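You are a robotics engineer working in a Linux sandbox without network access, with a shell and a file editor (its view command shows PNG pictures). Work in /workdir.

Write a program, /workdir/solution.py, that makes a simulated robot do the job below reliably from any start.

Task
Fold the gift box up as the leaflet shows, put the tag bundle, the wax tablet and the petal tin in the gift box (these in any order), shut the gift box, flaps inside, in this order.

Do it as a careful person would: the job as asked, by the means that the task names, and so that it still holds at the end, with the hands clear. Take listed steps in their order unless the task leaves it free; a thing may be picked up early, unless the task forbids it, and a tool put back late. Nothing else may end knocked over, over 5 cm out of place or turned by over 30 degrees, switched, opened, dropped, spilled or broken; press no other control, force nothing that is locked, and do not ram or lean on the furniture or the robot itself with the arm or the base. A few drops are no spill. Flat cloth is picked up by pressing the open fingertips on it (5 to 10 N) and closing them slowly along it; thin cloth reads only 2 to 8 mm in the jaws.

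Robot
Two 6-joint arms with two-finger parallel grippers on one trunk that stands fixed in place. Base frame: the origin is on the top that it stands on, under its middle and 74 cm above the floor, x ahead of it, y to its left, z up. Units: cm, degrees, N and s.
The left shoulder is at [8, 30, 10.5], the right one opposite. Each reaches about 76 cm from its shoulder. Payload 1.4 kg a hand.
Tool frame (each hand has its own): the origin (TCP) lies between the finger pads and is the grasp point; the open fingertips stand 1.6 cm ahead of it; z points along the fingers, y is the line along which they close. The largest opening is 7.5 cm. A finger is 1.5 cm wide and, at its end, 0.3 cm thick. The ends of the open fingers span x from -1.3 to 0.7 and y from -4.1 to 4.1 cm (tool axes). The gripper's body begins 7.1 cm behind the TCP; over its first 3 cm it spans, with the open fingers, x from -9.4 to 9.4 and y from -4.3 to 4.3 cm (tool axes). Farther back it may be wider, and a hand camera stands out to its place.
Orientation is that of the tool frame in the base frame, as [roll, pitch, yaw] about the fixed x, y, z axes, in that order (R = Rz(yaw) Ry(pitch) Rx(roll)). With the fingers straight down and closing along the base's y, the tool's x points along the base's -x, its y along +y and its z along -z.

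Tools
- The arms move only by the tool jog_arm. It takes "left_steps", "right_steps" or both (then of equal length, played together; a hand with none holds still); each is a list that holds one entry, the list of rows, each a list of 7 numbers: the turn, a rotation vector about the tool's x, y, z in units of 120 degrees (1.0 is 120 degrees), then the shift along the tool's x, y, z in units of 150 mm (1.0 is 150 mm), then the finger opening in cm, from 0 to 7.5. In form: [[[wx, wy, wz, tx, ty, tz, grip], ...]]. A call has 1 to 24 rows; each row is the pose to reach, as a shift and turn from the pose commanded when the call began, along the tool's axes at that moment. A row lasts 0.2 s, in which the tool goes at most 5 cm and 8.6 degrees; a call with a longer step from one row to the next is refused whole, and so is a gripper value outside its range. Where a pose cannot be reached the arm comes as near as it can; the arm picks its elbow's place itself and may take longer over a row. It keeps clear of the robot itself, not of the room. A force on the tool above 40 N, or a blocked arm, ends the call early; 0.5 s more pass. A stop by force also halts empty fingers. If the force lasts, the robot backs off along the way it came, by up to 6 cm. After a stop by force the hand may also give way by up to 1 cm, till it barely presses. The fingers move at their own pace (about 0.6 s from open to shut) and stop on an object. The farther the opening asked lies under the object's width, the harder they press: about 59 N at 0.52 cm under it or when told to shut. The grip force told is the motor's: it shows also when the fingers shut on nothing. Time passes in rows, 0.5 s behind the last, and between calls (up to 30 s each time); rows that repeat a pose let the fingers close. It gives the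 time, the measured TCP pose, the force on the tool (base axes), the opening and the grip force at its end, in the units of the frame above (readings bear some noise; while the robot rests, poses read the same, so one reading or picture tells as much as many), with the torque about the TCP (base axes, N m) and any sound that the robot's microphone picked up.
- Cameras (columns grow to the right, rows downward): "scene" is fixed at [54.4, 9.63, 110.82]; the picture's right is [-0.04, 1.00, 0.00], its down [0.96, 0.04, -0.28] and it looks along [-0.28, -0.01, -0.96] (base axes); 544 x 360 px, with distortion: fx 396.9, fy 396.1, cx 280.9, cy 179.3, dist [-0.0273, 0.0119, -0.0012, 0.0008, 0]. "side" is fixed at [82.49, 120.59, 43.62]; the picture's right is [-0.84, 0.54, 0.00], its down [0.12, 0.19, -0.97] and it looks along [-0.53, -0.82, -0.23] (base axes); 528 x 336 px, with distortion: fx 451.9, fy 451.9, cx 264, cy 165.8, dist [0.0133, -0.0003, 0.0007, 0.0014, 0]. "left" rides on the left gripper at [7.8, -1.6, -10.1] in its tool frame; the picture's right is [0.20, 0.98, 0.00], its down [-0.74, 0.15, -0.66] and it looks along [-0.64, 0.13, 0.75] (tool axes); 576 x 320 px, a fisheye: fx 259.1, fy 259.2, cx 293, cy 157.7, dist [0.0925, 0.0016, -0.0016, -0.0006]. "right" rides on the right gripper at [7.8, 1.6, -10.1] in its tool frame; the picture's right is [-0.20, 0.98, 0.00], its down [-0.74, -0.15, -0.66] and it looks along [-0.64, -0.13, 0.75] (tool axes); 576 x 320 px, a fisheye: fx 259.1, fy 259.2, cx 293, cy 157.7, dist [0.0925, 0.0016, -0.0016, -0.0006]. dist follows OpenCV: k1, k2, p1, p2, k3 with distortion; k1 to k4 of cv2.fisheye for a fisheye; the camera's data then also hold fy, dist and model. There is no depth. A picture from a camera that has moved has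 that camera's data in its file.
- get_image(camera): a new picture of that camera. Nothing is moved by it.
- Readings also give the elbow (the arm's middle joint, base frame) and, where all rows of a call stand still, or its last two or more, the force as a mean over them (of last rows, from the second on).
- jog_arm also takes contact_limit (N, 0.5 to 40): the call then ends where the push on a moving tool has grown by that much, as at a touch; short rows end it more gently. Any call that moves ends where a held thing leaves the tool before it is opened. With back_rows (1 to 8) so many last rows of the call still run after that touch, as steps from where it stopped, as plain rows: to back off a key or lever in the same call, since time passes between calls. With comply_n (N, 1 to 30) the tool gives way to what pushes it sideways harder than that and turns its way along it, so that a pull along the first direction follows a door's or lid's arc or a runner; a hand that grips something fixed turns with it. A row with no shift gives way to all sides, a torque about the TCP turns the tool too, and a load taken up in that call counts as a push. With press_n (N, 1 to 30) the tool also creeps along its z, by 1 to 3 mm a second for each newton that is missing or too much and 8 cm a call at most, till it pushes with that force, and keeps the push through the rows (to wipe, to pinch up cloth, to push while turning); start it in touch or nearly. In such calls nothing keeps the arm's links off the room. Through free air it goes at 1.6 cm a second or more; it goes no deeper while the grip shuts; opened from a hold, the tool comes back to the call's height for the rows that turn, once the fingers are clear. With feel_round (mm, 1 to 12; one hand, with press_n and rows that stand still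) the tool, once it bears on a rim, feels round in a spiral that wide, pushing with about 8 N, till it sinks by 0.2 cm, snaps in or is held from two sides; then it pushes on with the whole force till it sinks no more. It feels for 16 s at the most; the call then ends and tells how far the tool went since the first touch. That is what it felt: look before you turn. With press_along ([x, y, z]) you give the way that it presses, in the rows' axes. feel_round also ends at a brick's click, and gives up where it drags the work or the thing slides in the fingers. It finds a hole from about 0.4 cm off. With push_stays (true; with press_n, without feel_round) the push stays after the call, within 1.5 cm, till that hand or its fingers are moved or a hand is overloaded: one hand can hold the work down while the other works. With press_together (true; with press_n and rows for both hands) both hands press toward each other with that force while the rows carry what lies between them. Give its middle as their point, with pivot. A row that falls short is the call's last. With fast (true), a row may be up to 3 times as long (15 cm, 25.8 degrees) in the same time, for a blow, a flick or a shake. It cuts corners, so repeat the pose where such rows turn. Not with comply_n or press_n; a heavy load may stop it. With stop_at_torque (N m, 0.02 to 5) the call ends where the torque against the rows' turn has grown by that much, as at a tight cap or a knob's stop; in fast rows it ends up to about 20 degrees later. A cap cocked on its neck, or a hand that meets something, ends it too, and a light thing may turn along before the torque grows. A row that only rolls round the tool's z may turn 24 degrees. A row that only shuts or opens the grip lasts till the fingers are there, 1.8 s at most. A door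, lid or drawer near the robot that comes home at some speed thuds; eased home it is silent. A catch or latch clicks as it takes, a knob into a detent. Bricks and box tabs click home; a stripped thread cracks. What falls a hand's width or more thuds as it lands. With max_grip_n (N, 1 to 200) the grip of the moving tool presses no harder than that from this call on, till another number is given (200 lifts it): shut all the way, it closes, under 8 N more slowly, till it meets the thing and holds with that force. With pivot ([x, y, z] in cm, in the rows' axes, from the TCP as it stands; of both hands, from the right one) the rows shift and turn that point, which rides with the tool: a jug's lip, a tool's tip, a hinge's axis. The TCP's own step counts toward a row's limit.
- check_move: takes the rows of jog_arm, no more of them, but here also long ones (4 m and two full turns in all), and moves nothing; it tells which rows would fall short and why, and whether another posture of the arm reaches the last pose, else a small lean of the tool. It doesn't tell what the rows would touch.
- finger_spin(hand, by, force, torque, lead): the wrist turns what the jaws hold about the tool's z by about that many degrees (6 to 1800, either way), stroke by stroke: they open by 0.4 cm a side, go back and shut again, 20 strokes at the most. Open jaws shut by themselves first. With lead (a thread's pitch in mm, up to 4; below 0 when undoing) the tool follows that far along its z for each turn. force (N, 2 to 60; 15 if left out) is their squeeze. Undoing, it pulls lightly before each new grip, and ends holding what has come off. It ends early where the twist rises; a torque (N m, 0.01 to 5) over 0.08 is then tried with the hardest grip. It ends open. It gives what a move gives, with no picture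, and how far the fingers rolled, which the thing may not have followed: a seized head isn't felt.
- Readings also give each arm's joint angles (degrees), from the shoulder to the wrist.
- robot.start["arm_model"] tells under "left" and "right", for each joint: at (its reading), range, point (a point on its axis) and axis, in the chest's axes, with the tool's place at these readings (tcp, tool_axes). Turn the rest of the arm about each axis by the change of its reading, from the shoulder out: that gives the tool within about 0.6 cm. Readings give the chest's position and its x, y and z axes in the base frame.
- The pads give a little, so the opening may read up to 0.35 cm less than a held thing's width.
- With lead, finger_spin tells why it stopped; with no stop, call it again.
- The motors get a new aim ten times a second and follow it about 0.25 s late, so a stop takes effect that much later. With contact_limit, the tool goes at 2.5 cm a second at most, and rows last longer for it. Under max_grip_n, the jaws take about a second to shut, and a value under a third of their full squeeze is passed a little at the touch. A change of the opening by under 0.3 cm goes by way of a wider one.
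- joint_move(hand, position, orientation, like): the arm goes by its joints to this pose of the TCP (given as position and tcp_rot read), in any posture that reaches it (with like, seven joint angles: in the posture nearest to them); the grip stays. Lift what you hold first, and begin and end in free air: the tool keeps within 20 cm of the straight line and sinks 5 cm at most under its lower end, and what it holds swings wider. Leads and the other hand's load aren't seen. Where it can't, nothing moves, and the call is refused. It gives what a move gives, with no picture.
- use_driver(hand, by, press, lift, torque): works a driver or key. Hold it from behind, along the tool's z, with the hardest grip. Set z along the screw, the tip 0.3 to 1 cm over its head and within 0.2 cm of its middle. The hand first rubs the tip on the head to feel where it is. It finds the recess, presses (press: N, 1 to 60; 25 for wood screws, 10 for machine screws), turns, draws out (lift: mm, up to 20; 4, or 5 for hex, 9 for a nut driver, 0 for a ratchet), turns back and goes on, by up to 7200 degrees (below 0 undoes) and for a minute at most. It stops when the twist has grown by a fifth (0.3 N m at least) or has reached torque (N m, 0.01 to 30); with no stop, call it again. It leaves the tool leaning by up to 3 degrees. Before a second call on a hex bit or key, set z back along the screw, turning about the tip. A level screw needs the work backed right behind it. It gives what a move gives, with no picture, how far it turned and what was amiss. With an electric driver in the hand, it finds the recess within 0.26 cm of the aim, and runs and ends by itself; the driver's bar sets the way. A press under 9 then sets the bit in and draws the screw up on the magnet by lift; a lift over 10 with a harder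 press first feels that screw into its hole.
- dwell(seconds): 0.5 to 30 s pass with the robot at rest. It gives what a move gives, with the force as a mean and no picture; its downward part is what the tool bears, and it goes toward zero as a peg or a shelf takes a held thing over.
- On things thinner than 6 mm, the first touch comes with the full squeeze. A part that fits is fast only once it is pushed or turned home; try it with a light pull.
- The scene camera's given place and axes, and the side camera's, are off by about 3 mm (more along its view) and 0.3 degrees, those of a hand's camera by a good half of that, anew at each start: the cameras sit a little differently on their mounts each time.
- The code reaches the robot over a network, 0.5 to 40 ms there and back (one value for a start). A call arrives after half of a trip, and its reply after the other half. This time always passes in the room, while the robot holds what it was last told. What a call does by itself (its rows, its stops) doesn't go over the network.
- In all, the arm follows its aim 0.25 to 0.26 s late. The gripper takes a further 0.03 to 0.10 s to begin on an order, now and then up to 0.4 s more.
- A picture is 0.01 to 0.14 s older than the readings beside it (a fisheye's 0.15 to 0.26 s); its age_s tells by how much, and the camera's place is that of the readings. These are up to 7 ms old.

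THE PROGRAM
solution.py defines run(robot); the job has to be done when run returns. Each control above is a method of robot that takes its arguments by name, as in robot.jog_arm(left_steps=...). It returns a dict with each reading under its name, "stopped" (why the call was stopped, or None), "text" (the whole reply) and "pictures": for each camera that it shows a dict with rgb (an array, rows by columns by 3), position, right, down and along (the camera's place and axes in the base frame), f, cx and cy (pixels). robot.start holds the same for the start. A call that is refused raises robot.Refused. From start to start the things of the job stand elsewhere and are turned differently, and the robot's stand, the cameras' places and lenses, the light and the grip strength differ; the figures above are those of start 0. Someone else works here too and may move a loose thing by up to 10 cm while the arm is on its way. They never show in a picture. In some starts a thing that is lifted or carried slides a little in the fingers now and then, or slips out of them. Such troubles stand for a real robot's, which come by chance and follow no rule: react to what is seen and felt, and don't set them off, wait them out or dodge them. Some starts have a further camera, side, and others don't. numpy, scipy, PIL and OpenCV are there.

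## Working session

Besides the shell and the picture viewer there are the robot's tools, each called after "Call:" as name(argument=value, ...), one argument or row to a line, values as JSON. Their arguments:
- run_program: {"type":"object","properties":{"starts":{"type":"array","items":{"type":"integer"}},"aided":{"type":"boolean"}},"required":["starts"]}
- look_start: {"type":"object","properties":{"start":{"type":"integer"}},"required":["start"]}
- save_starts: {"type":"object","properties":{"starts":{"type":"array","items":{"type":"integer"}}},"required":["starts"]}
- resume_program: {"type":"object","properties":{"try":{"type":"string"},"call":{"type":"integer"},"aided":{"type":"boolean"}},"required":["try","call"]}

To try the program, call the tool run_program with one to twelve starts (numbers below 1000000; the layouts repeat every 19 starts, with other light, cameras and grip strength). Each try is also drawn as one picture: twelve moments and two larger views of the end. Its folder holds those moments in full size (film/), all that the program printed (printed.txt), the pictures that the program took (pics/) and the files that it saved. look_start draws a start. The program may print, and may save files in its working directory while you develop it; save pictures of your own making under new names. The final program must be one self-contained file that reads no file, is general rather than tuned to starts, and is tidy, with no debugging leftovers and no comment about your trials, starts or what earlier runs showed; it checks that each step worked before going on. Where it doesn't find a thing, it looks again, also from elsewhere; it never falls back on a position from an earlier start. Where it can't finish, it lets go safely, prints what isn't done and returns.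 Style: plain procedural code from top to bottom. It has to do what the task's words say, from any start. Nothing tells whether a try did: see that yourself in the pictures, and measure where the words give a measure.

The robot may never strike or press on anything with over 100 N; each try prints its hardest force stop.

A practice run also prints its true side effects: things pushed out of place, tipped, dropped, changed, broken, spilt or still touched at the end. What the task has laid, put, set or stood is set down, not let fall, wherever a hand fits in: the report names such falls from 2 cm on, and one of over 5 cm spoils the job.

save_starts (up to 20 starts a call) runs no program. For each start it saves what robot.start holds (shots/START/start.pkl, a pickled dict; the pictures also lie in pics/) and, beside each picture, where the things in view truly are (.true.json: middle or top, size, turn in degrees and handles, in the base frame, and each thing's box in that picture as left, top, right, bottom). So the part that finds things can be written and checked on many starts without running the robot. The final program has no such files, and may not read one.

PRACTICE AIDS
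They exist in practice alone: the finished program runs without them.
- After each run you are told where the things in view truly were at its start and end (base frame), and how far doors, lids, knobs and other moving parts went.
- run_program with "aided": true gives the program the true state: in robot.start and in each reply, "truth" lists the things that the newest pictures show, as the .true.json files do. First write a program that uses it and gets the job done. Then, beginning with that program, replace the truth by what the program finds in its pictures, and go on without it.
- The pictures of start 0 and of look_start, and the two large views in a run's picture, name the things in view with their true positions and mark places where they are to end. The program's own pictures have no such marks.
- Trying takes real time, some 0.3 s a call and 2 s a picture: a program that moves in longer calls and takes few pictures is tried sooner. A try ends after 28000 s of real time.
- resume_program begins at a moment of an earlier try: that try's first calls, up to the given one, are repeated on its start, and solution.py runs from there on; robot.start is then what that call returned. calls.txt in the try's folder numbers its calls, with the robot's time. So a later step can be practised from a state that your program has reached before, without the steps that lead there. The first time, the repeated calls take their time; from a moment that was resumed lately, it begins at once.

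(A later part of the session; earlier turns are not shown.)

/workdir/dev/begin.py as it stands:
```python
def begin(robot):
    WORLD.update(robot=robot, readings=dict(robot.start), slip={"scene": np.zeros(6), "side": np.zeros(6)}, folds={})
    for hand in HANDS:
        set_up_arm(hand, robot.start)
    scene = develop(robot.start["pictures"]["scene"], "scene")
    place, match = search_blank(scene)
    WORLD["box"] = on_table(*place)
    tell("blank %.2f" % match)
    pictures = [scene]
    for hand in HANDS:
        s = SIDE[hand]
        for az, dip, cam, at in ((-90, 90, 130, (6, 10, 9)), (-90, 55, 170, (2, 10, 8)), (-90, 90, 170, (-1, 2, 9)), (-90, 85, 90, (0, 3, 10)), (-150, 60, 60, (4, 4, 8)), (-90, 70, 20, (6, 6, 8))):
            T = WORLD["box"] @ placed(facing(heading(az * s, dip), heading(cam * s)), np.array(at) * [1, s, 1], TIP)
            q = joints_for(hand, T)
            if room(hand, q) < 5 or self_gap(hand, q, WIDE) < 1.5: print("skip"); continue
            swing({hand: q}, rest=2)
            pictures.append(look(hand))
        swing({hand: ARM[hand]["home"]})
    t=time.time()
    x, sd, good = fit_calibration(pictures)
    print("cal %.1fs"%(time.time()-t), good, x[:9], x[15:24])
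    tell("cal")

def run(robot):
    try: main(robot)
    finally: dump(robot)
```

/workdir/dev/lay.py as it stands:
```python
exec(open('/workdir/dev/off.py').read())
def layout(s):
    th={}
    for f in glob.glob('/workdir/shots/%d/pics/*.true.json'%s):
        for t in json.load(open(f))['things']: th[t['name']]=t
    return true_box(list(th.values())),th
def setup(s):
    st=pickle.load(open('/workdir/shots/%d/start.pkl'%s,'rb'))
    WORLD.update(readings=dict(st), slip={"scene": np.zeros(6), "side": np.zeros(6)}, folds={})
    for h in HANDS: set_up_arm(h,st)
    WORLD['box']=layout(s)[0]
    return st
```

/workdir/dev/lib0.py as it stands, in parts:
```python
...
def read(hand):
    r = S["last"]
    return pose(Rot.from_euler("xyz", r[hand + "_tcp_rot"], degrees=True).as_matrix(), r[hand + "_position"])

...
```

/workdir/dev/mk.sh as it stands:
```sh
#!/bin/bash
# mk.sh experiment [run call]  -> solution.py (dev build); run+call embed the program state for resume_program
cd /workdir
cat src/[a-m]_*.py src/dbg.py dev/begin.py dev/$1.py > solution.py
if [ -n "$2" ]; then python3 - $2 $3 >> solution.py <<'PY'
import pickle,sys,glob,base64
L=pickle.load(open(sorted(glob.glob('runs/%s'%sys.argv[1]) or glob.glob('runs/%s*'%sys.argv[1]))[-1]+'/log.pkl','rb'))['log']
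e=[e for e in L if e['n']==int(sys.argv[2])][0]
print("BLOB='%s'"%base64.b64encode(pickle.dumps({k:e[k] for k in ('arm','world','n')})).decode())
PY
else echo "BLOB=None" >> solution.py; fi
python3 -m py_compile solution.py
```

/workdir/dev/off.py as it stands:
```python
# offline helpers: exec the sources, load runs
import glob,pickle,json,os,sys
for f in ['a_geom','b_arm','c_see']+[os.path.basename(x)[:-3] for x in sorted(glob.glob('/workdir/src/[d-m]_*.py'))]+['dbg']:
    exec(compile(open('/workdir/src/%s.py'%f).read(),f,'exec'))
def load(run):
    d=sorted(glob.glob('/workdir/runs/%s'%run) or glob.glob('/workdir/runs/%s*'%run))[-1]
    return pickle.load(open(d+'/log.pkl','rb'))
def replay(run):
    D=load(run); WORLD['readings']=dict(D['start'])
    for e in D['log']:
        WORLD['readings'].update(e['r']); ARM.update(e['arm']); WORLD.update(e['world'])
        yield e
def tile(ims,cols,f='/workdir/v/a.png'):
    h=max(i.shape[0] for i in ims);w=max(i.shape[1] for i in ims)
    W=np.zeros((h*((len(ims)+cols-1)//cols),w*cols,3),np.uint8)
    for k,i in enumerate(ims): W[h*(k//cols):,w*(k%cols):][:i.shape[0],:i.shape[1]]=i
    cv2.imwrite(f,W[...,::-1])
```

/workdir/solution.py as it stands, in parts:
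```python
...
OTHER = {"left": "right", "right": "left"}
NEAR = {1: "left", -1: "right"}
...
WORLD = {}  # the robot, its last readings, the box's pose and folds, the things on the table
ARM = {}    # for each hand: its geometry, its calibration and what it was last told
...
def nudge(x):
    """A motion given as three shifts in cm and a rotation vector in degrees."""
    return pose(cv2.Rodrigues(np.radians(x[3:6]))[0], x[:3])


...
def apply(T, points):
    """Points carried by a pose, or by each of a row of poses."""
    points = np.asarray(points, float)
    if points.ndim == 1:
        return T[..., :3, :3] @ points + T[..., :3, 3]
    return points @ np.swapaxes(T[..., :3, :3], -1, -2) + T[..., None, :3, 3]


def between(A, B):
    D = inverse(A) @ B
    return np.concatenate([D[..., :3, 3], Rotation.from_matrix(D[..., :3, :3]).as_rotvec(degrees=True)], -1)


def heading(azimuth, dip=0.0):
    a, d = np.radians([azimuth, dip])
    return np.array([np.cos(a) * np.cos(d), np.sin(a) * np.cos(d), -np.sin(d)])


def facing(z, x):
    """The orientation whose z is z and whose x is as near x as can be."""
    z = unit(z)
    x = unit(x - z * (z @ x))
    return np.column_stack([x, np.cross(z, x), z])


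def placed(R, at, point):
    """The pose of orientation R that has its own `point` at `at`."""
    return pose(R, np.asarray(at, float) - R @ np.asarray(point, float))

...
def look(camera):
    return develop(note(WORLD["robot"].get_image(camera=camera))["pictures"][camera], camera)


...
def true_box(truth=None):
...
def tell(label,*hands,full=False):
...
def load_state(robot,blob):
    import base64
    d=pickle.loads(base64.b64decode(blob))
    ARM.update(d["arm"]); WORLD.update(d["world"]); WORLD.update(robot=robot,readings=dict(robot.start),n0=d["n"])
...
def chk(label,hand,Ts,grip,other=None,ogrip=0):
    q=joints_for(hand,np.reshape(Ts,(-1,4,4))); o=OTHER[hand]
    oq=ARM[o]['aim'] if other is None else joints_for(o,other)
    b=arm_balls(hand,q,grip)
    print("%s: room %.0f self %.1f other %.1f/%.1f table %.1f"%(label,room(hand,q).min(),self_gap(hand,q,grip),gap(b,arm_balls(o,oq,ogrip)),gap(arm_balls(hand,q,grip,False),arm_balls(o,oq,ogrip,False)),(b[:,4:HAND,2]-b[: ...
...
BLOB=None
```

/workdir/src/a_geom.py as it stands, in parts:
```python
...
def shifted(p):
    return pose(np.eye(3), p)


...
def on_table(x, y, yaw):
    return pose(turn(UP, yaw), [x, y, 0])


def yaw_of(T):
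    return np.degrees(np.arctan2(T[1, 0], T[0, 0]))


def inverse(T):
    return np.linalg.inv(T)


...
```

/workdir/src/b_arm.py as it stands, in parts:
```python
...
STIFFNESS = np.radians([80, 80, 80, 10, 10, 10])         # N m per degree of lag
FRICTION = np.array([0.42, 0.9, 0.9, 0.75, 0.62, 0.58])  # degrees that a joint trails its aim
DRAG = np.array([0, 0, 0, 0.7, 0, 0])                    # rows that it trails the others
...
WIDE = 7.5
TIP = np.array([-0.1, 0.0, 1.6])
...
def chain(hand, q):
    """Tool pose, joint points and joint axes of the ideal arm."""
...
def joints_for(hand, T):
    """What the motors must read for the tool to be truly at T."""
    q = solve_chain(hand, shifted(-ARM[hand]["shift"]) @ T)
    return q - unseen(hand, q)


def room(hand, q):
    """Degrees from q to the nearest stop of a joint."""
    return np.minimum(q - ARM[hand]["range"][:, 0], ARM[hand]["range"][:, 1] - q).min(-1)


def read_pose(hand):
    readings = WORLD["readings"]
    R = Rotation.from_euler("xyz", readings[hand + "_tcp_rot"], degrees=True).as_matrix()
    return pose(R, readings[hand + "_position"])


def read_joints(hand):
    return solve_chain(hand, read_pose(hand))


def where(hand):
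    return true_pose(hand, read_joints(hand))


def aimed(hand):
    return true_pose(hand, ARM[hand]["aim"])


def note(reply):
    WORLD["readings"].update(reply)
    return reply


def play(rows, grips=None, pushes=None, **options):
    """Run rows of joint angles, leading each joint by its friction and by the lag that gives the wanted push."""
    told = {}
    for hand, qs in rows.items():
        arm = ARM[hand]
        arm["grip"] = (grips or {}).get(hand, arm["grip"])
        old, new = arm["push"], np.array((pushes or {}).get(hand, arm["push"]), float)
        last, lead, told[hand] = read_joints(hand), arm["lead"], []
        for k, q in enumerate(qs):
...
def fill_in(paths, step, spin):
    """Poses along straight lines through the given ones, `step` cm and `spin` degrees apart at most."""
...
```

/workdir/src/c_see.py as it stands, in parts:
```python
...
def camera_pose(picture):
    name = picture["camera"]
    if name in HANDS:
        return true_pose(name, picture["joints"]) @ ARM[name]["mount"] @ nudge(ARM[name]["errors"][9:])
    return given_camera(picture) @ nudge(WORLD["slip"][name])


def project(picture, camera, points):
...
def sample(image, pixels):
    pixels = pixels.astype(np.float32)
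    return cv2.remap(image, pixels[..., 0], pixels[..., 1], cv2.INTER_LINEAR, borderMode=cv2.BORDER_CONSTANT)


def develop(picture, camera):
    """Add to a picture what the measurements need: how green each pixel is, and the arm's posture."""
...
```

```bash
cd /workdir && python3 - <<'E'
s=open('/workdir/src/b_arm.py').read()
a=s.index('def play(')
s=s[:a]+'''def fill_in(paths, step, spin, least=1):
    """Poses along straight lines through the given ones, `step` cm and `spin` degrees apart at most, and how far along each is."""
    paths = np.array(paths)
    gaps = np.array([between(path[:-1], path[1:]) for path in paths])
    sizes = np.maximum(np.linalg.norm(gaps[..., :3], axis=2) / step, np.linalg.norm(gaps[..., 3:], axis=2) / spin)
    counts = np.ceil(np.maximum(sizes.max(0), least) - 0.01).astype(int)
    parts = [(k, (i + 1) / count) for k, count in enumerate(counts) for i in range(count)]
    return [np.array([path[k] @ nudge(own[k] * t) for k, t in parts]) for path, own in zip(paths, gaps)], np.sum(parts, 1)


def play(rows, **options):
    """Run rows of joint angles, openings and pushes. Each joint is led by its friction and by the lag that gives the push."""
    told = []
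    for hand, (qs, grips, pushes) in rows.items():
        arm = ARM[hand]
        leads = [arm["lead"]]
        for change in np.diff(qs, axis=0, prepend=[read_joints(hand)]):
            leads.append(np.clip(leads[-1] + 6 * change, -FRICTION, FRICTION))
        T, points, axes = chain(hand, qs)
        lags = (np.cross(axes, apply(T, TIP)[:, None] - points) * pushes[:, None]).sum(2) / 100 / STIFFNESS
        told.append([arm["told"], *chain(hand, qs + leads[1:] + lags + DRAG * np.diff(qs, axis=0, append=qs[-1:]))[0]])
        arm.update(aim=qs[-1], lead=leads[-1], push=pushes[-1], grip=grips[-1])
    told, along = fill_in(told, 4.5, 7.5)
    for first in range(0, len(along), 24):
        steps, now = {}, slice(first, first + 24)
        for hand, poses in zip(rows, told):
            moves, grips = between(ARM[hand]["told"], poses[now]), rows[hand][1][np.ceil(along[now] - 1.001).astype(int)]
            steps[hand + "_steps"] = [np.c_[moves[:, 3:] / 120, moves[:, :3] / 15, grips].tolist()]
            ARM[hand]["told"] = poses[now][-1]
        if note(WORLD["robot"].jog_arm(**steps, **options))["stopped"]:
            for hand in rows:
                ARM[hand].update(told=read_pose(hand), aim=read_joints(hand), lead=np.zeros(6), push=np.zeros(3))
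            return False
    return True


def stop(T, grip, push=(0, 0, 0), step=2.0):
    """A point of a hand's path: its pose, its opening, the force it exerts, and the cm a row on the way there."""
    return {"pose": T, "grip": grip, "push": np.array(push, float), "step": step}


def here(hand):
    return stop(aimed(hand), ARM[hand]["grip"], ARM[hand]["push"])


def follow(paths, rest=0, **options):
    """Move hands together in straight lines through the stops of their paths."""
    poses, grips, pushes, steps = (np.array([[point[key] for point in [here(hand)] + path] for hand, path in paths.items()])
                                   for key in ("pose", "grip", "push", "step"))
    ramps = np.maximum(1, np.linalg.norm(np.diff(pushes, axis=1), axis=2).max(0) / 5)
    poses, along = fill_in(poses, steps[:, 1:], 5, ramps)
    keep, marks, rows = np.minimum(np.arange(len(along) + rest), len(along) - 1), np.arange(grips.shape[1]), {}
    for k, hand in enumerate(paths):
        qs = joints_for(hand, poses[k][keep])
        if room(hand, qs).min() < 0:
            raise RuntimeError("the %s arm cannot reach a pose" % hand)
        rows[hand] = (qs, np.interp(along[keep], marks, grips[k]),
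                      np.array([np.interp(along[keep], marks, part) for part in pushes[k].T]).T)
    return play(rows, **options)


def swing(hand, way, grip, rest=1):
    """Move a hand by its joints through the postures of `way`."""
    way = np.array([ARM[hand]["aim"], *way])
    fine = np.vstack([np.linspace(a, b, 9) for a, b in zip(way, way[1:])])
    poses = chain(hand, fine)[0]
    gaps = between(poses[:-1], poses[1:])
    rows = np.r_[0, np.cumsum(np.maximum(np.linalg.norm(gaps[:, :3], axis=1) / 3, np.linalg.norm(gaps[:, 3:], axis=1) / 5.5))]
    count = int(rows[-1]) + 1
    times = np.r_[0.4, np.arange(1, count), count - 0.4, [count] * (rest + 1)] * rows[-1] / count
    qs = np.array([np.interp(times, rows, joint) for joint in fine.T]).T
    return play({hand: (qs, np.full(len(qs), float(grip)), np.zeros((len(qs), 3)))})
'''
open('/workdir/src/b_arm.py','w').write(s)
s=open('/workdir/dev/begin.py').read()
s=s.replace('swing({hand: q}, rest=2)','swing(hand, [q], WIDE, rest=2)').replace('swing({hand: ARM[hand]["home"]})','swing(hand, [ARM[hand]["home"]], WIDE)')
s+='''
def O(az,dip,cam,s=1): return facing(heading(az*s,dip),heading(cam*s))
def S(R,at,grip=0,pt=TIP,push=(0,0,0),step=0.7,s=1):
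    m=np.array([1,s,1]); B=WORLD['box']
    return stop(B@placed(R,m*at,m*pt),grip,B[:3,:3]@(m*push),step)
def go(h,p): swing(h,[joints_for(h,p['pose'])],p['grip'])
def sync(): WORLD['box']=true_box()
def ck(label,h,path,other=None): chk(label,h,[p['pose'] for p in path],max(p['grip'] for p in path),other and other['pose'],other['grip'] if other else ARM[OTHER[h]]['grip'])
def wait(t): note(WORLD['robot'].dwell(seconds=t))
def home(h): swing(h,[ARM[h]['home']],ARM[h]['grip'])
def run_path(label,h,path,cuts=None,**k):
    cuts=cuts or list(range(1,len(path)+1)); a=0
    for b in cuts:
        follow({h:path[a:b]},**k); tell('%s%d'%(label,b),h); a=b
'''
open('/workdir/dev/begin.py','w').write(s)
E
cat > dev/dry.py <<'E'
# dry run of solution.py against an ideal kinematic robot: prints only the checks
import sys,pickle,glob,numpy as np
from scipy.spatial.transform import Rotation
G={}
exec(compile(open('/workdir/solution.py').read(),'solution.py','exec'),G)
D=pickle.load(open(sorted(glob.glob('/workdir/runs/%s*'%sys.argv[1]))[-1]+'/log.pkl','rb'))
start=dict(D['start']); pics={}
for e in D['log']:
    if e['n']<=int(sys.argv[2]): start.update(e['r']); pics.update(e['r'].get('pictures',{}))
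pics={**pickle.load(open('/workdir/shots/0/start.pkl','rb'))['pictures'],**pics}
class R:
    Refused=KeyError
    def jog_arm(s,**k):
        r={'text':'time','stopped':None}
        for h in G['HANDS']:
            T=G['chain'](h,G['ARM'][h]['aim'])[0]
            r[h+'_position']=T[:3,3]; r[h+'_tcp_rot']=Rotation.from_matrix(T[:3,:3]).as_euler('xyz',degrees=True); r[h+'_width']=G['ARM'][h]['grip']
        return r
    dwell=jog_arm
    def get_image(s,camera): return {'text':'time','pictures':pics}
r=R(); r.start=start
G['tell']=lambda *a,**k:None
G['main'](r)
E
cat > dev/e10.py <<'E'
def side(s):
    h=NEAR[s]; o=OTHER[h]
    Rh=O(80,68,190,s)
    hold=[S(Rh,[0,-4.5,8],s=s),S(Rh,[0,-4.5,.4],s=s,step=1),S(Rh,[0,-4.5,.3],s=s,push=(0,0,-24))]
    ck('hold',o,hold); go(o,hold[0]); follow({o:hold[1:]}); tell('hold',o)
    R=O(-90,78,180,s); pt=[-0.1,3.75,1.6]
    A=lambda v,z,f=0,fz=0,step=.3: S(R,[0,v,z],7.5,pt,(0,-f,-fz),step,s)
    arc=lambda a,r:(9.15+r*np.cos(np.radians(a)),0.15+r*np.sin(np.radians(a)))
    path=[A(14.3,7),A(14.3,1,step=2),A(14.3,0,0,2),A(13.3,0,5,2),A(13.3,0,9,2),
          *[A(arc(a,4.2)[0],arc(a,4.2)[1]-.15,f,0,.2) for a,f in ((10,9),(20,8),(35,5),(55,3))],
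          A(10.3,2.9,3),A(9.3,3,3),A(*arc(110,3.3),4,1),A(*arc(135,3.3),4,4),A(*arc(140,3.3),5,7)]
    ck('side',h,path); go(h,path[0]); run_path('s',h,path,[5,9,11,13,14])
    look('side'); wait(30); tell('30',h)
    follow({h:[A(*arc(110,3.3)),A(*arc(80,3.3)),A(11,3.3),A(11,7,step=2)]}); tell('off',full=True)
    for e,R in ((1,O(-90,75,180,s)),(-1,O(-90,75,150,s))):
        E=lambda a,r=3.4,z=2.3: S(R,[e*(5.9+r*np.cos(np.radians(a))+.5*np.sin(np.radians(a))),9.5-r*np.sin(np.radians(a))+.5*np.cos(np.radians(a)),z],s=s)
        path=[E(-25,z=6.5),E(-25),E(0),E(30),E(60),E(90),E(115),E(135),E(90),E(50),E(50,z=7)]
        ck('ear',h,path); go(h,path[0]); run_path('e',h,path,[2,4,6,7,8,11])
        tell('off',full=True)
    follow({o:hold[1::-1]}); home(h); home(o)
    look('side'); look('scene')
def main(robot):
    load_state(robot,BLOB); sync()
    side(1); sync(); side(-1); tell('end',full=True)
E
dev/mk.sh e10 014 36 && python3 dev/dry.py 014 36
```

```text
hold: room 41 self 12.2 other 27.2/27.3 table 2.3 [ 44.  -1. 114.  47.  78.  42.]
side: room 21 self 12.3 other 1.6/3.0 table 2.2 [ 31.   3. 110.  67.  79.  29.]
ear: room 20 self 14.0 other 7.0/8.0 table 4.5 [28. 21. 90. 68. 76. 26.]
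ear: room 26 self 4.3 other 5.0/5.3 table 4.5 [ 44. -14. 128.  62.  79.  14.]
hold: room 33 self 14.2 other 30.1/30.5 table 2.3 [ 38.   2. 112.  55.  75.  30.]
side: room 29 self 13.5 other 1.6/2.2 table 2.2 [ 37.  -2. 114.  59.  81.  42.]
ear: room 29 self 16.9 other 7.0/7.7 table 4.4 [32. 16. 96. 59. 78. 37.]
ear: room 33 self 7.9 other 5.0/6.4 table 4.5 [ 54. -17. 129.  55.  82.  30.]
```

Call:
resume_program(
  try="014_start0",
  call=36,
  aided=true,
)

```text
start 0: the program ran to its end; ended at 264 s after 60 calls; force stops 0; side effects: none; picture: runs/015_start0/film.png
truly, at the start (base frame, cm): gift box middle [18.3, 0.5, 0.2], turned 89.0 degrees; tag bundle middle [12.6, -19.4, 0.8], turned -97.0 degrees; gift box inside top [18.2, 0.5, 0.3], turned 89.0 degrees; wax tablet middle [27.2, -32.1, 0.8], turned 33.0 degrees; petal tin middle [31.2, 24.4, 0.9], turned -63.0 degrees; gift box right front ear middle [27.2, 11.7, 0.2], turned to -0.0 degrees (shut 90.0, open 0.0); gift box left front ear middle [26.8, -10.9, 0.2], turned to -0.0 degrees (shut 90.0, open 0.0); gift box right side middle [18.5, 11.8, 0.2], turned to 0.0 degrees (shut 90.0, open 0.0); gift box left side middle [18.1, -10.8, 0.2], turned to 0.0 degrees (shut 90.0, open 0.0); gift box inner wall middle [31.7, 0.3, 0.2], turned to 0.0 degrees (shut 90.0, open 0.0); gift box wall top middle [29.2, 0.3, 0.2], turned to -0.0 degrees (shut 90.0, open 0.0); gift box front wall middle [26.8, 0.4, 0.2], turned to -0.0 degrees (shut 90.0, open 0.0); gift box right back ear middle [10.2, 12.0, 0.2], turned to 0.0 degrees (shut 90.0, open 0.0); gift box left back ear middle [9.8, -10.6, 0.2], turned to 0.0 degrees (shut 90.0, open 0.0); gift box back wall middle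 [9.9, 0.7, 0.2], turned to -0.0 degrees (shut 90.0, open 0.0); gift box right lid wing middle [1.9, 11.1, 0.2], turned to 0.0 degrees (shut 90.0, open 0.0)
truly, at the end (base frame, cm): gift box middle [24.1, 0.7, 0.2], turned 89.0 degrees; tag bundle middle [12.6, -19.4, 0.8], turned -97.0 degrees; gift box inside top [23.9, 0.7, 0.3], turned 89.0 degrees; wax tablet middle [27.2, -32.1, 0.8], turned 33.0 degrees; petal tin middle [31.2, 24.4, 0.9], turned -63.0 degrees; gift box right front ear middle [32.9, 11.9, 0.2], turned to -0.0 degrees (shut 90.0, open 0.0); gift box left front ear middle [32.6, -10.7, 0.2], turned to 0.0 degrees (shut 90.0, open 0.0); gift box right side middle [24.2, 12.1, 0.2], turned to 0.2 degrees (shut 90.0, open 0.0); gift box left side middle [23.9, -10.6, 0.2], turned to 0.3 degrees (shut 90.0, open 0.0); gift box inner wall middle [37.5, 0.6, 0.2], turned to -0.0 degrees (shut 90.0, open 0.0); gift box wall top middle [35.0, 0.6, 0.2], turned to -0.0 degrees (shut 90.0, open 0.0); gift box right back ear middle [15.9, 12.1, 0.2], turned to 0.2 degrees (shut 90.0, open 0.0); gift box front wall middle [32.5, 0.6, 0.2], turned to 0.1 degrees (shut 90.0, open 0.0); gift box left back ear middle [15.6, -10.4, 0.2], turned to 0.2 degrees (shut 90.0, open 0.0); gift box right lid wing middle [7.7, 11.2, 0.2], turned to 0.0 degrees (shut 90.0, open 0.0); gift box back wall middle [15.7, 0.8, 0.2], turned to 0.1 degrees (shut 90.0, open 0.0)
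truly, parts that move: gift box right front ear turns from 90 (shut) to 0 (open) degrees: -0 at the start, -0 to -0 on the way, -0 at the end; gift box left front ear turns from 90 (shut) to 0 (open) degrees: -0 at the start, -0 to -0 on the way, 0 at the end; gift box right side turns from 90 (shut) to 0 (open) degrees: 0 at the start, 0 to 0.2 on the way, 0.2 at the end; gift box left side turns from 90 (shut) to 0 (open) degrees: 0 at the start, 0 to 0.4 on the way, 0.3 at the end; gift box inner wall turns from 90 (shut) to 0 (open) degrees: 0 at the start, 0 to 0 on the way, -0 at the end; gift box wall top turns from 90 (shut) to 0 (open) degrees: -0 at the start, -0 to -0 on the way, -0 at the end; gift box front wall turns from 90 (shut) to 0 (open) degrees: -0 at the start, -0 to 0.1 on the way, 0.1 at the end; gift box right back ear turns from 90 (shut) to 0 (open) degrees: 0 at the start, 0 to 0.2 on the way, 0.2 at the end
5 -1)
[44] s14: | l tip(1.0 1.4 3.0) d(0.9 -1.5 -0.0) F(-1 1 -0)
[46] 30: | l tip(1.2 1.2 3.2) d(1.2 -1.7 0.1) F(0 0 0)
[47] off:
ear: room 20 self 14.0 other 7.0/8.0 table 4.5 [28. 21. 90. 68. 76. 26.]
[49] e2: | l tip(8.7 11.3 2.3) d(-0.2 -0.0 -0.0) F(0 1 3)
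[50] e4: | l tip(9.1 8.2 2.4) d(-0.0 -0.0 0.0) F(-7 4 -1)
[51] e6: | l tip(6.2 6.2 2.0) d(-0.2 0.1 -0.3) F(6 -2 0)
[52] e7: | l tip(4.8 6.3 2.0) d(-0.1 0.1 -0.3) F(6 -3 0)
[53] e8: | l tip(3.7 6.8 2.2) d(-0.2 0.1 -0.2) F(6 -2 -0)
[54] e11: | l tip(8.6 7.3 6.8) d(0.0 0.1 -0.3) F(-2 -1 -3)
[54] off:
ear: room 26 self 4.3 other 5.0/5.3 table 4.5 [ 44. -14. 128.  62.  79.  14.]
[56] e2: | l tip(-8.9 11.6 2.1) d(-0.1 0.2 -0.2) F(0 -1 2)
[57] e4: | l tip(-9.2 8.4 2.0) d(-0.2 0.2 -0.3) F(-1 5 -1)
[58] e6: | l tip(-6.4 6.3 2.1) d(-0.1 0.2 -0.2) F(-5 3 -2)
[59] e7: | l tip(-5.0 6.2 2.1) d(-0.2 0.0 -0.2) F(-5 3 -1)
[60] e8: | l tip(-3.9 6.7 2.2) d(-0.1 0.0 -0.2) F(-5 2 -2)
[61] e11: | l tip(-8.4 7.2 7.0) d(0.1 -0.0 -0.0) F(1 2 -4)
[61] off:
hold: room 33 self 14.2 other 30.1/30.5 table 2.3 [ 38.   2. 112.  55.  75.  30.]
[68] hold: | l tip(-0.1 4.9 -0.2) d(-0.1 0.5 -0.5) F(1 1 28)
side: room 29 self 13.5 other 1.6/2.2 table 2.2 [ 37.  -2. 114.  59.  81.  42.]
[70] s5: | r tip(-0.1 -9.4 0.8) d(-0.1 0.3 -0.0) F(-4 -12 -0)
[71] s9: | r tip(0.5 -6.3 4.6) d(0.5 1.6 0.4) F(-3 -4 -2)
[72] s11: | r tip(0.4 -4.1 4.2) d(0.4 1.5 0.4) F(-4 -5 -2)
[73] s13: | r tip(0.4 -1.7 3.0) d(0.4 1.4 -0.2) F(-3 -6 -2)
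[74] s14: | r tip(0.6 -1.8 3.0) d(0.6 1.1 -0.1) F(-2 -3 -0)
[76] 30: | r tip(0.7 -1.7 3.0) d(0.7 1.3 -0.0) F(-1 -1 -1)
[77] off:
ear: room 29 self 16.8 other 7.0/7.7 table 4.4 [32. 16. 96. 59. 78. 37.]
[79] e2: | r tip(8.5 -11.4 2.3) d(-0.2 -0.1 -0.0) F(-1 0 3)
[80] e4: | r tip(9.0 -8.3 2.3) d(-0.0 -0.1 -0.0) F(-5 -4 -2)
[81] e6: | r tip(6.2 -6.2 2.2) d(-0.2 -0.2 -0.1) F(5 3 1)
[82] e7: | r tip(4.9 -6.2 2.2) d(-0.0 -0.1 -0.1) F(5 2 1)
[83] e8: | r tip(3.8 -6.9 2.2) d(-0.0 -0.2 -0.1) F(5 2 1)
[84] e11: | r tip(8.4 -7.2 6.7) d(-0.0 -0.1 -0.3) F(-1 -1 -4)
[84] off:
ear: room 33 self 7.9 other 5.0/6.4 table 4.5 [ 54. -17. 129.  55.  82.  30.]
[86] e2: | r tip(-8.9 -11.7 2.3) d(-0.2 -0.3 -0.0) F(1 -1 3)
[87] e4: | r tip(-9.1 -8.4 2.1) d(-0.0 -0.2 -0.2) F(-0 -5 -1)
[88] e6: | r tip(-6.7 -6.2 2.2) d(-0.3 -0.2 -0.1) F(-4 -3 -2)
[89] e7: | r tip(-5.0 -6.2 2.1) d(-0.0 -0.1 -0.2) F(-3 -4 -2)
[90] e8: | r tip(-3.9 -6.8 2.1) d(-0.1 -0.1 -0.2) F(-4 -3 -2)
[91] e11: | r tip(-8.5 -7.1 7.0) d(-0.1 0.1 0.0) F(1 -2 -4)
[91] off:
[96] end:
```

```bash
cd /workdir && head -10 runs/015_start0/printed.txt; python3 - <<'E'
exec(open('/workdir/dev/off.py').read())
for e in replay('015'):
    if e['n'] in (40,70): print(e['r']['text'])
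E
```

```text
hold: room 41 self 12.2 other 27.2/27.3 table 2.3 [ 44.  -1. 114.  47.  78.  42.]
[38] hold: | r tip(-0.7 -5.3 -0.4) d(-0.7 -0.8 -0.7) F(2 -0 24)
side: room 21 self 12.3 other 1.6/3.0 table 2.2 [ 31.   3. 110.  67.  79.  29.]
[40] s5: | l tip(-0.2 9.3 1.0) d(-0.2 -0.3 0.2) F(-5 10 2)
[41] s9: | l tip(0.3 6.4 4.5) d(0.3 -1.4 0.2) F(-5 3 -2)
[42] s11: | l tip(0.3 4.3 4.1) d(0.2 -1.3 0.3) F(-5 5 -2)
[43] s13: | l tip(0.7 1.4 3.1) d(0.7 -1.7 -0.2) F(-3 5 -1)
[44] s14: | l tip(1.0 1.4 3.0) d(0.9 -1.5 -0.0) F(-1 1 -0)
[46] 30: | l tip(1.2 1.2 3.2) d(1.2 -1.7 0.1) F(0 0 0)
[47] off:
time: 87.4
left_position: [23.89, 11.83, 2.63]
left_tcp_rot: [-170.1, -5.5, 177.6]
left_wrist_force: [-5.2, 9.9, 2.3]
left_wrist_torque: [0.42, 0.03, -0.04]
left_width: 7.53
left_finger_force: 0.3
left_joint angles: [33.0, 8.0, 0.0, 121.0, 50.6, 78.7, 31.1]
left_elbow: [10.83, 27.01, 36.74]
right_position: [22.91, -4.58, 1.43]
right_tcp_rot: [160.2, 4.5, -177.4]
right_wrist_force: [1.1, 1.5, 24.4]
right_wrist_torque: [-0.01, 0.13, 0.06]
right_width: 0.0
right_finger_force: 45.0
right_joint angles: [44.5, 5.1, 0.0, 128.0, 30.2, 78.3, 42.8]
right_elbow: [9.16, -26.96, 36.53]
left joints allow a turn about the tool's z of: [160.0, -80.0]
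chest position: [0.02, -0.02, 10.49]
chest axes: [[1.0, 0.0, 0.0002], [0.0, 1.0, 0.0], [-0.0002, 0.0, 1.0]]
time: 181.9
left_position: [23.94, 7.84, 1.0]
left_tcp_rot: [-162.3, 1.1, 170.2]
left_wrist_force: [0.2, 0.4, 26.5]
left_wrist_torque: [-0.24, -0.31, 0.04]
left_width: 0.02
left_finger_force: 44.8
left_joint angles: [38.1, 8.3, 0.0, 125.0, 37.2, 75.0, 29.4]
left_elbow: [10.53, 26.44, 36.77]
right_position: [23.62, -8.51, 2.57]
right_tcp_rot: [167.2, 0.0, 175.2]
right_wrist_force: [-3.9, -12.3, -0.5]
right_wrist_torque: [-0.2, 0.05, -0.02]
right_width: 7.49
right_finger_force: 0.6
right_joint angles: [38.8, 4.1, 0.0, 124.9, 42.1, 80.8, 44.3]
right_elbow: [8.86, -27.6, 36.73]
right joints allow a turn about the tool's z of: [70.0, -170.0]
chest position: [0.02, -0.02, 10.49]
chest axes: [[1.0, 0.0, 0.0002], [0.0, 1.0, 0.0], [-0.0002, 0.0, 1.0]]
```

```bash
cd /workdir && python3 - <<'E'
exec(open('/workdir/dev/lay.py').read())
ims=[]
for s in range(19):
    st=setup(s); p=develop(st['pictures']['scene'],'scene')
    v,u=np.meshgrid(np.arange(-72,62,1/3),np.arange(-52,26,1/3))
    im=sample(p['rgb'],project(p,camera_pose(p),apply(WORLD['box'],np.stack([u,v,0*u],-1)))).copy()
    cv2.putText(im,str(s),(5,20),0,0.7,(255,255,0),2)
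    for uu in (-40,-30,10,15): cv2.line(im,(0,(uu+52)*3),(12,(uu+52)*3),(255,0,0))
    for vv in (-60,-50,50): cv2.line(im,((vv+72)*3,220),((vv+72)*3,234),(255,0,0))
    ims.append(im)
tile(ims,4)
E
```

```text
(no output)
```

View /workdir/v/a.png

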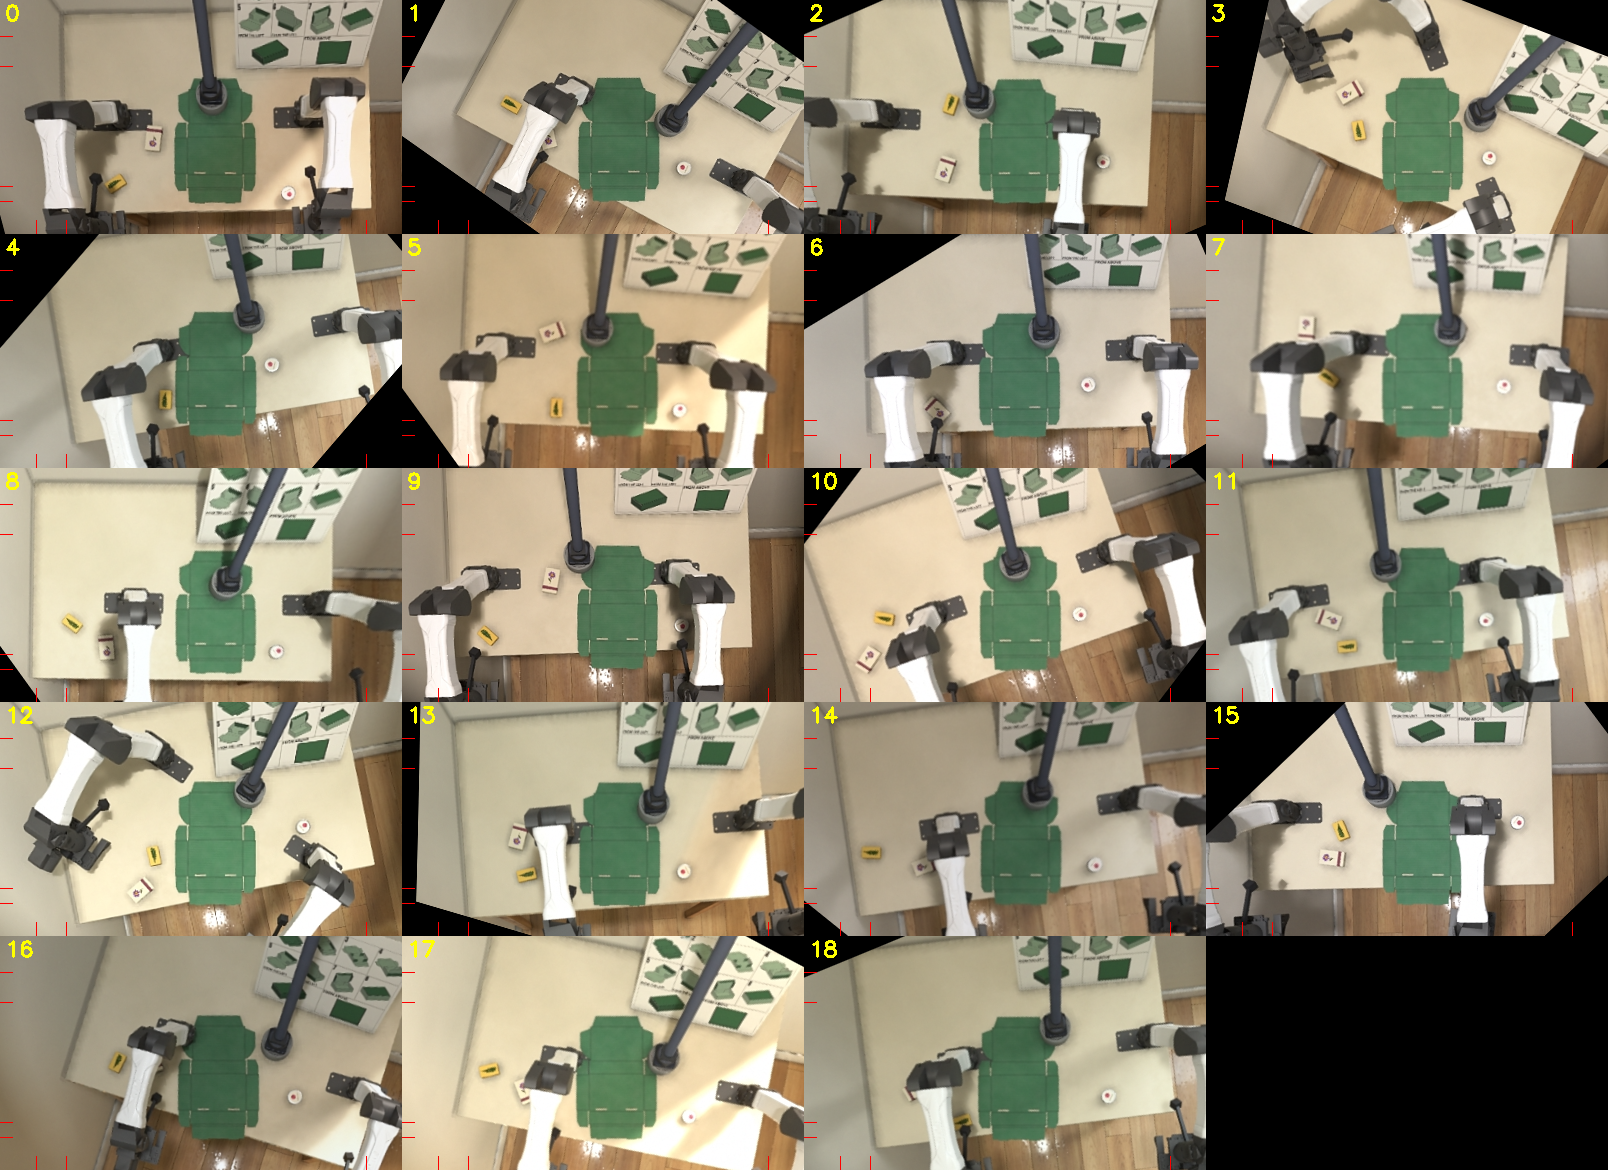

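```bash
cd /workdir && cat > dev/e10.py <<'E'
def drag(h,R,at,goal):
    for k in range(2):
        sync(); D=inverse(WORLD['box'])@goal
        if np.abs(D[:2,3]).max()<.4 and abs(yaw_of(D))<2: break
        if k==0:
            go(h,S(R,[*at,7],7.5)); follow({h:[S(R,[*at,.3],7.5,step=1),S(R,[*at,.3],7.5,push=(0,0,-8))]})
        follow({h:[stop(goal@inverse(WORLD['box'])@aimed(h),7.5,(0,0,-8),.6)]},rest=1); tell('drag',h)
    follow({h:[stop(where(h),7.5),stop(shifted([0,0,7])@where(h),7.5)]}); sync(); print(WORLD['box'][:2,3],yaw_of(WORLD['box']))
def side(s):
    h=NEAR[s]; o=OTHER[h]
    Rh=O(60,70,215,s)
    hold=[S(Rh,[-1,-4,8],s=s),S(Rh,[-1,-4,.4],s=s,step=1),S(Rh,[-1,-4,.3],s=s,push=(0,0,-24))]
    ck('hold',o,hold); go(o,hold[0]); follow({o:hold[1:]}); tell('hold',o)
    R=O(-90,45,180,s)
    A=lambda v,z,f=0,fz=0,step=.5: S(R,[4.3,v,z],0,TIP,(0,-f,-fz),step,s)
    arc=lambda a,r=3.2:(9.15+r*np.cos(np.radians(a)),0.15+r*np.sin(np.radians(a)))
    path=[A(15,6),A(15,-3,step=1.5),A(12.3,-3),A(*arc(0)),A(*arc(30),1),A(*arc(60),2),A(*arc(90),3),A(*arc(115),3,2),A(*arc(135),3,4),A(*arc(140),5,7)]
    ck('side',h,path); go(h,path[0]); run_path('s',h,path,[3,4,5,6,7,8,9,10])
    look('side'); wait(30); tell('30',h)
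    follow({h:[A(*arc(110)),A(*arc(80)),A(11.5,3.3),A(11.5,7,step=2)]}); tell('off',full=True)
    for e,R in ((1,O(-90,78,180,s)),(-1,O(-90,78,100,s))):
        E=lambda a,r=3.4,z=2.3: S(R,[e*(5.9+r*np.cos(np.radians(a))+.5*np.sin(np.radians(a))),9.5-r*np.sin(np.radians(a))+.5*np.cos(np.radians(a)),z],s=s)
        path=[E(-25,z=6.5),E(-25),E(0),E(30),E(60),E(90),E(115),E(135),E(90),E(50),E(50,z=7)]
        ck('ear',h,path); go(h,path[0]); run_path('e',h,path,[4,6,7,8,11])
        tell('off',full=True)
    follow({o:hold[1::-1]}); home(h); home(o)
    look('side'); look('scene')
def main(robot):
    load_state(robot,BLOB); sync()
    drag('left',O(-90,88,150),[-3,0],on_table(33.3,0,0)); home('left'); look('scene')
    side(1); sync(); side(-1); tell('end',full=True)
E
dev/mk.sh e10 014 36 && python3 dev/dry.py 014 36
```

```text
Traceback (most recent call last):
  File "/workdir/dev/dry.py", line 23, in <module>
    G['main'](r)
    ~~~~~~~~~^^^
  File "solution.py", line 707, in main
    drag('left',O(-90,88,150),[-3,0],on_table(33.3,0,0)); home('left'); look('scene')
    ~~~~^^^^^^^^^^^^^^^^^^^^^^^^^^^^^^^^^^^^^^^^^^^^^^^^
  File "solution.py", line 684, in drag
    follow({h:[stop(goal@inverse(WORLD['box'])@aimed(h),7.5,(0,0,-8),.6)]},rest=1); tell('drag',h)
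    ~~~~~~^^^^^^^^^^^^^^^^^^^^^^^^^^^^^^^^^^^^^^^^^^^^^^^^^^^^^^^^^^^^^^^^^^^^^^^^
  File "solution.py", line 278, in follow
    raise RuntimeError("the %s arm cannot reach a pose" % hand)
RuntimeError: the left arm cannot reach a pose
```

```bash
cd /workdir && sed -i "s/^G\['main'\](r)/def fol(paths,**k):\n    for h,p in paths.items(): G['ARM'][h].update(aim=G['joints_for'](h,p[-1]['pose']),grip=p[-1]['grip'])\n    G['WORLD']['readings'].update(r.jog_arm()); return True\nG['follow']=fol\nn=[0]; s0=G['sync']\ndef sy():\n    if not n[0]: s0()\n    n[0]=1\nG['sync']=sy\nG['main'](r)/" dev/dry.py && sed -i "s/tell('drag',h)/tell('drag',h); WORLD['box']=goal/" dev/e10.py && dev/mk.sh e10 014 36 && python3 dev/dry.py 014 36
```

```text
[33.3  0. ] 0.0
hold: room 38 self 17.0 other 23.0/23.0 table 2.5 [41. 11. 99. 50. 84. 13.]
side: room 27 self 13.2 other 9.1/9.7 table -1.9 [ 3. 26. 95. 61. 45.  3.]
ear: room 4 self 11.8 other 3.6/4.6 table 4.5 [24. 44. 52. 84. 79. 23.]
ear: room 23 self 10.9 other -0.3/-0.0 table 4.7 [ 47.   8. 104.  65.  81. -34.]
hold: room 30 self 15.3 other 24.6/25.1 table 2.6 [38. 16. 94. 58. 82.  4.]
side: room 36 self 14.2 other 9.1/9.1 table -2.0 [  3.  21. 103.  52.  45.   9.]
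ear: room 16 self 15.7 other 3.6/3.7 table 4.5 [26. 37. 65. 72. 80. 30.]
ear: room 30 self 9.3 other -0.3/1.3 table 4.7 [ 51.   4. 108.  58.  83. -24.]
```

```bash
cd /workdir && sed -i "s/O(-90,78,100,s)/O(-60,70,150,s)/; s/(1,O(-90,78,180,s))/(1,O(-75,75,180,s))/" dev/e10.py && dev/mk.sh e10 014 36 && python3 dev/dry.py 014 36 | grep ear
```

```text
ear: room 13 self 14.0 other 3.7/4.6 table 4.5 [24. 38. 63. 75. 78. 24.]
ear: room 35 self 7.3 other 2.0/1.9 table 4.5 [ 35.  -6. 121.  53.  81.   6.]
ear: room 24 self 17.6 other 3.7/3.9 table 4.5 [25. 31. 73. 64. 79. 31.]
ear: room 41 self 8.3 other 2.0/3.4 table 4.5 [ 39. -12. 125.  47.  83.  16.]
```

Call:
resume_program(
  try="014_start0",
  call=36,
  aided=true,
)

```text
start 0: the program crashed; ended at 87 s after 4 calls; force stops 0; side effects: gift box is still touched; picture: runs/016_start0/film.png
truly, at the start (base frame, cm): gift box middle [18.3, 0.5, 0.2], turned 89.0 degrees; tag bundle middle [12.6, -19.4, 0.8], turned -97.0 degrees; gift box inside top [18.2, 0.5, 0.3], turned 89.0 degrees; wax tablet middle [27.2, -32.1, 0.8], turned 33.0 degrees; petal tin middle [31.2, 24.4, 0.9], turned -63.0 degrees; gift box right front ear middle [27.2, 11.7, 0.2], turned to -0.0 degrees (shut 90.0, open 0.0); gift box left front ear middle [26.8, -10.9, 0.2], turned to -0.0 degrees (shut 90.0, open 0.0); gift box right side middle [18.5, 11.8, 0.2], turned to 0.0 degrees (shut 90.0, open 0.0); gift box left side middle [18.1, -10.8, 0.2], turned to 0.0 degrees (shut 90.0, open 0.0); gift box inner wall middle [31.7, 0.3, 0.2], turned to 0.0 degrees (shut 90.0, open 0.0); gift box wall top middle [29.2, 0.3, 0.2], turned to -0.0 degrees (shut 90.0, open 0.0); gift box front wall middle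 [26.8, 0.4, 0.2], turned to -0.0 degrees (shut 90.0, open 0.0); gift box right back ear middle [10.2, 12.0, 0.2], turned to 0.0 degrees (shut 90.0, open 0.0); gift box left back ear middle [9.8, -10.6, 0.2], turned to 0.0 degrees (shut 90.0, open 0.0); gift box back wall middle [9.9, 0.7, 0.2], turned to -0.0 degrees (shut 90.0, open 0.0); gift box right lid wing middle [1.9, 11.1, 0.2], turned to 0.0 degrees (shut 90.0, open 0.0)
truly, at the end (base frame, cm): gift box middle [33.1, 0.4, 0.2], turned 88.0 degrees; tag bundle middle [12.6, -19.4, 0.8], turned -97.0 degrees; gift box inside top [32.9, 0.4, 0.3], turned 88.0 degrees; wax tablet middle [27.2, -32.1, 0.8], turned 33.0 degrees; petal tin middle [31.2, 24.4, 0.9], turned -63.0 degrees; gift box back wall middle [24.6, 0.6, 0.2], turned to 0.0 degrees (shut 90.0, open 0.0); gift box front wall middle [41.5, 0.1, 0.1], turned to -0.1 degrees (shut 90.0, open 0.0); gift box left side middle [32.7, -11.0, 0.2], turned to 0.2 degrees (shut 90.0, open 0.0); gift box right side middle [33.4, 11.7, 0.2], turned to 0.1 degrees (shut 90.0, open 0.0); gift box left back ear middle [24.3, -10.6, 0.2], turned to 0.2 degrees (shut 90.0, open 0.0); gift box wall top middle [44.0, 0.0, 0.1], turned to -0.0 degrees (shut 90.0, open 0.0); gift box right back ear middle [25.1, 11.9, 0.2], turned to 0.1 degrees (shut 90.0, open 0.0); gift box lid middle [16.7, 0.9, 0.2], turned to -0.0 degrees (shut 90.0, open 0.0); gift box inner wall middle [46.4, -0.1, 0.1], turned to -0.0 degrees (shut 90.0, open 0.0); gift box left front ear middle [41.3, -11.2, 0.2], turned to 0.0 degrees (shut 90.0, open 0.0); gift box right front ear middle [42.1, 11.4, 0.2], turned to 0.0 degrees (shut 90.0, open 0.0)
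truly, parts that move: gift box right front ear turns from 90 (shut) to 0 (open) degrees: -0 at the start, -0 to -0 on the way, 0 at the end; gift box left front ear turns from 90 (shut) to 0 (open) degrees: -0 at the start, -0 to -0 on the way, 0 at the end; gift box right side turns from 90 (shut) to 0 (open) degrees: 0 at the start, 0 to 0.1 on the way, 0.1 at the end; gift box left side turns from 90 (shut) to 0 (open) degrees: 0 at the start, 0 to 0.2 on the way, 0.2 at the end; gift box inner wall turns from 90 (shut) to 0 (open) degrees: 0 at the start, 0 to 0 on the way, -0 at the end; gift box wall top turns from 90 (shut) to 0 (open) degrees: -0 at the start, -0 to -0 on the way, -0 at the end; gift box front wall turns from 90 (shut) to 0 (open) degrees: -0 at the start, -0.1 to 0.1 on the way, -0.1 at the end; gift box right back ear turns from 90 (shut) to 0 (open) degrees: 0 at the start, 0 to 0.1 on the way, 0.1 at the end
[39] drag: box(6.3 0.1 -1.1) | l tip(-2.0 -0.2 0.3) d(-1.9 0.6 -0.0) F(-10 5 5)
[40] drag: box(2.6 -0.3 -0.6) | l tip(-1.4 -0.3 0.2) d(-1.7 0.9 -0.2) F(-10 6 7)
Traceback (most recent call last):
  File "solution.py", line 661, in run
    try: main(robot)
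         ~~~~^^^^^^^
  File "solution.py", line 707, in main
    drag('left',O(-90,88,150),[-3,0],on_table(33.3,0,0)); home('left'); look('scene')
    ~~~~^^^^^^^^^^^^^^^^^^^^^^^^^^^^^^^^^^^^^^^^^^^^^^^^
  File "solution.py", line 685, in drag
    follow({h:[stop(where(h),7.5),stop(shifted([0,0,7])@where(h),7.5)]}); sync(); print(WORLD['box'][:2,3],yaw_of(WORLD['box']))
    ~~~~~~^^^^^^^^^^^^^^^^^^^^^^^^^^^^^^^^^^^^^^^^^^^^^^^^^^^^^^^^^^^^^^
  File "solution.py", line 278, in follow
    raise RuntimeError("the %s arm cannot reach a pose" % hand)
RuntimeError: the left arm cannot reach a pose
```

```bash
cd /workdir && sed -i "s/drag('left',O(-90,88,150),\[-3,0\]/drag('left',O(-50,80,130),[-7,0]/; s/7.5,(0,0,-8),.6)/7.5,(4,0,-10),.6)/" dev/e10.py && dev/mk.sh e10 014 36
```

```text
(no output)
```

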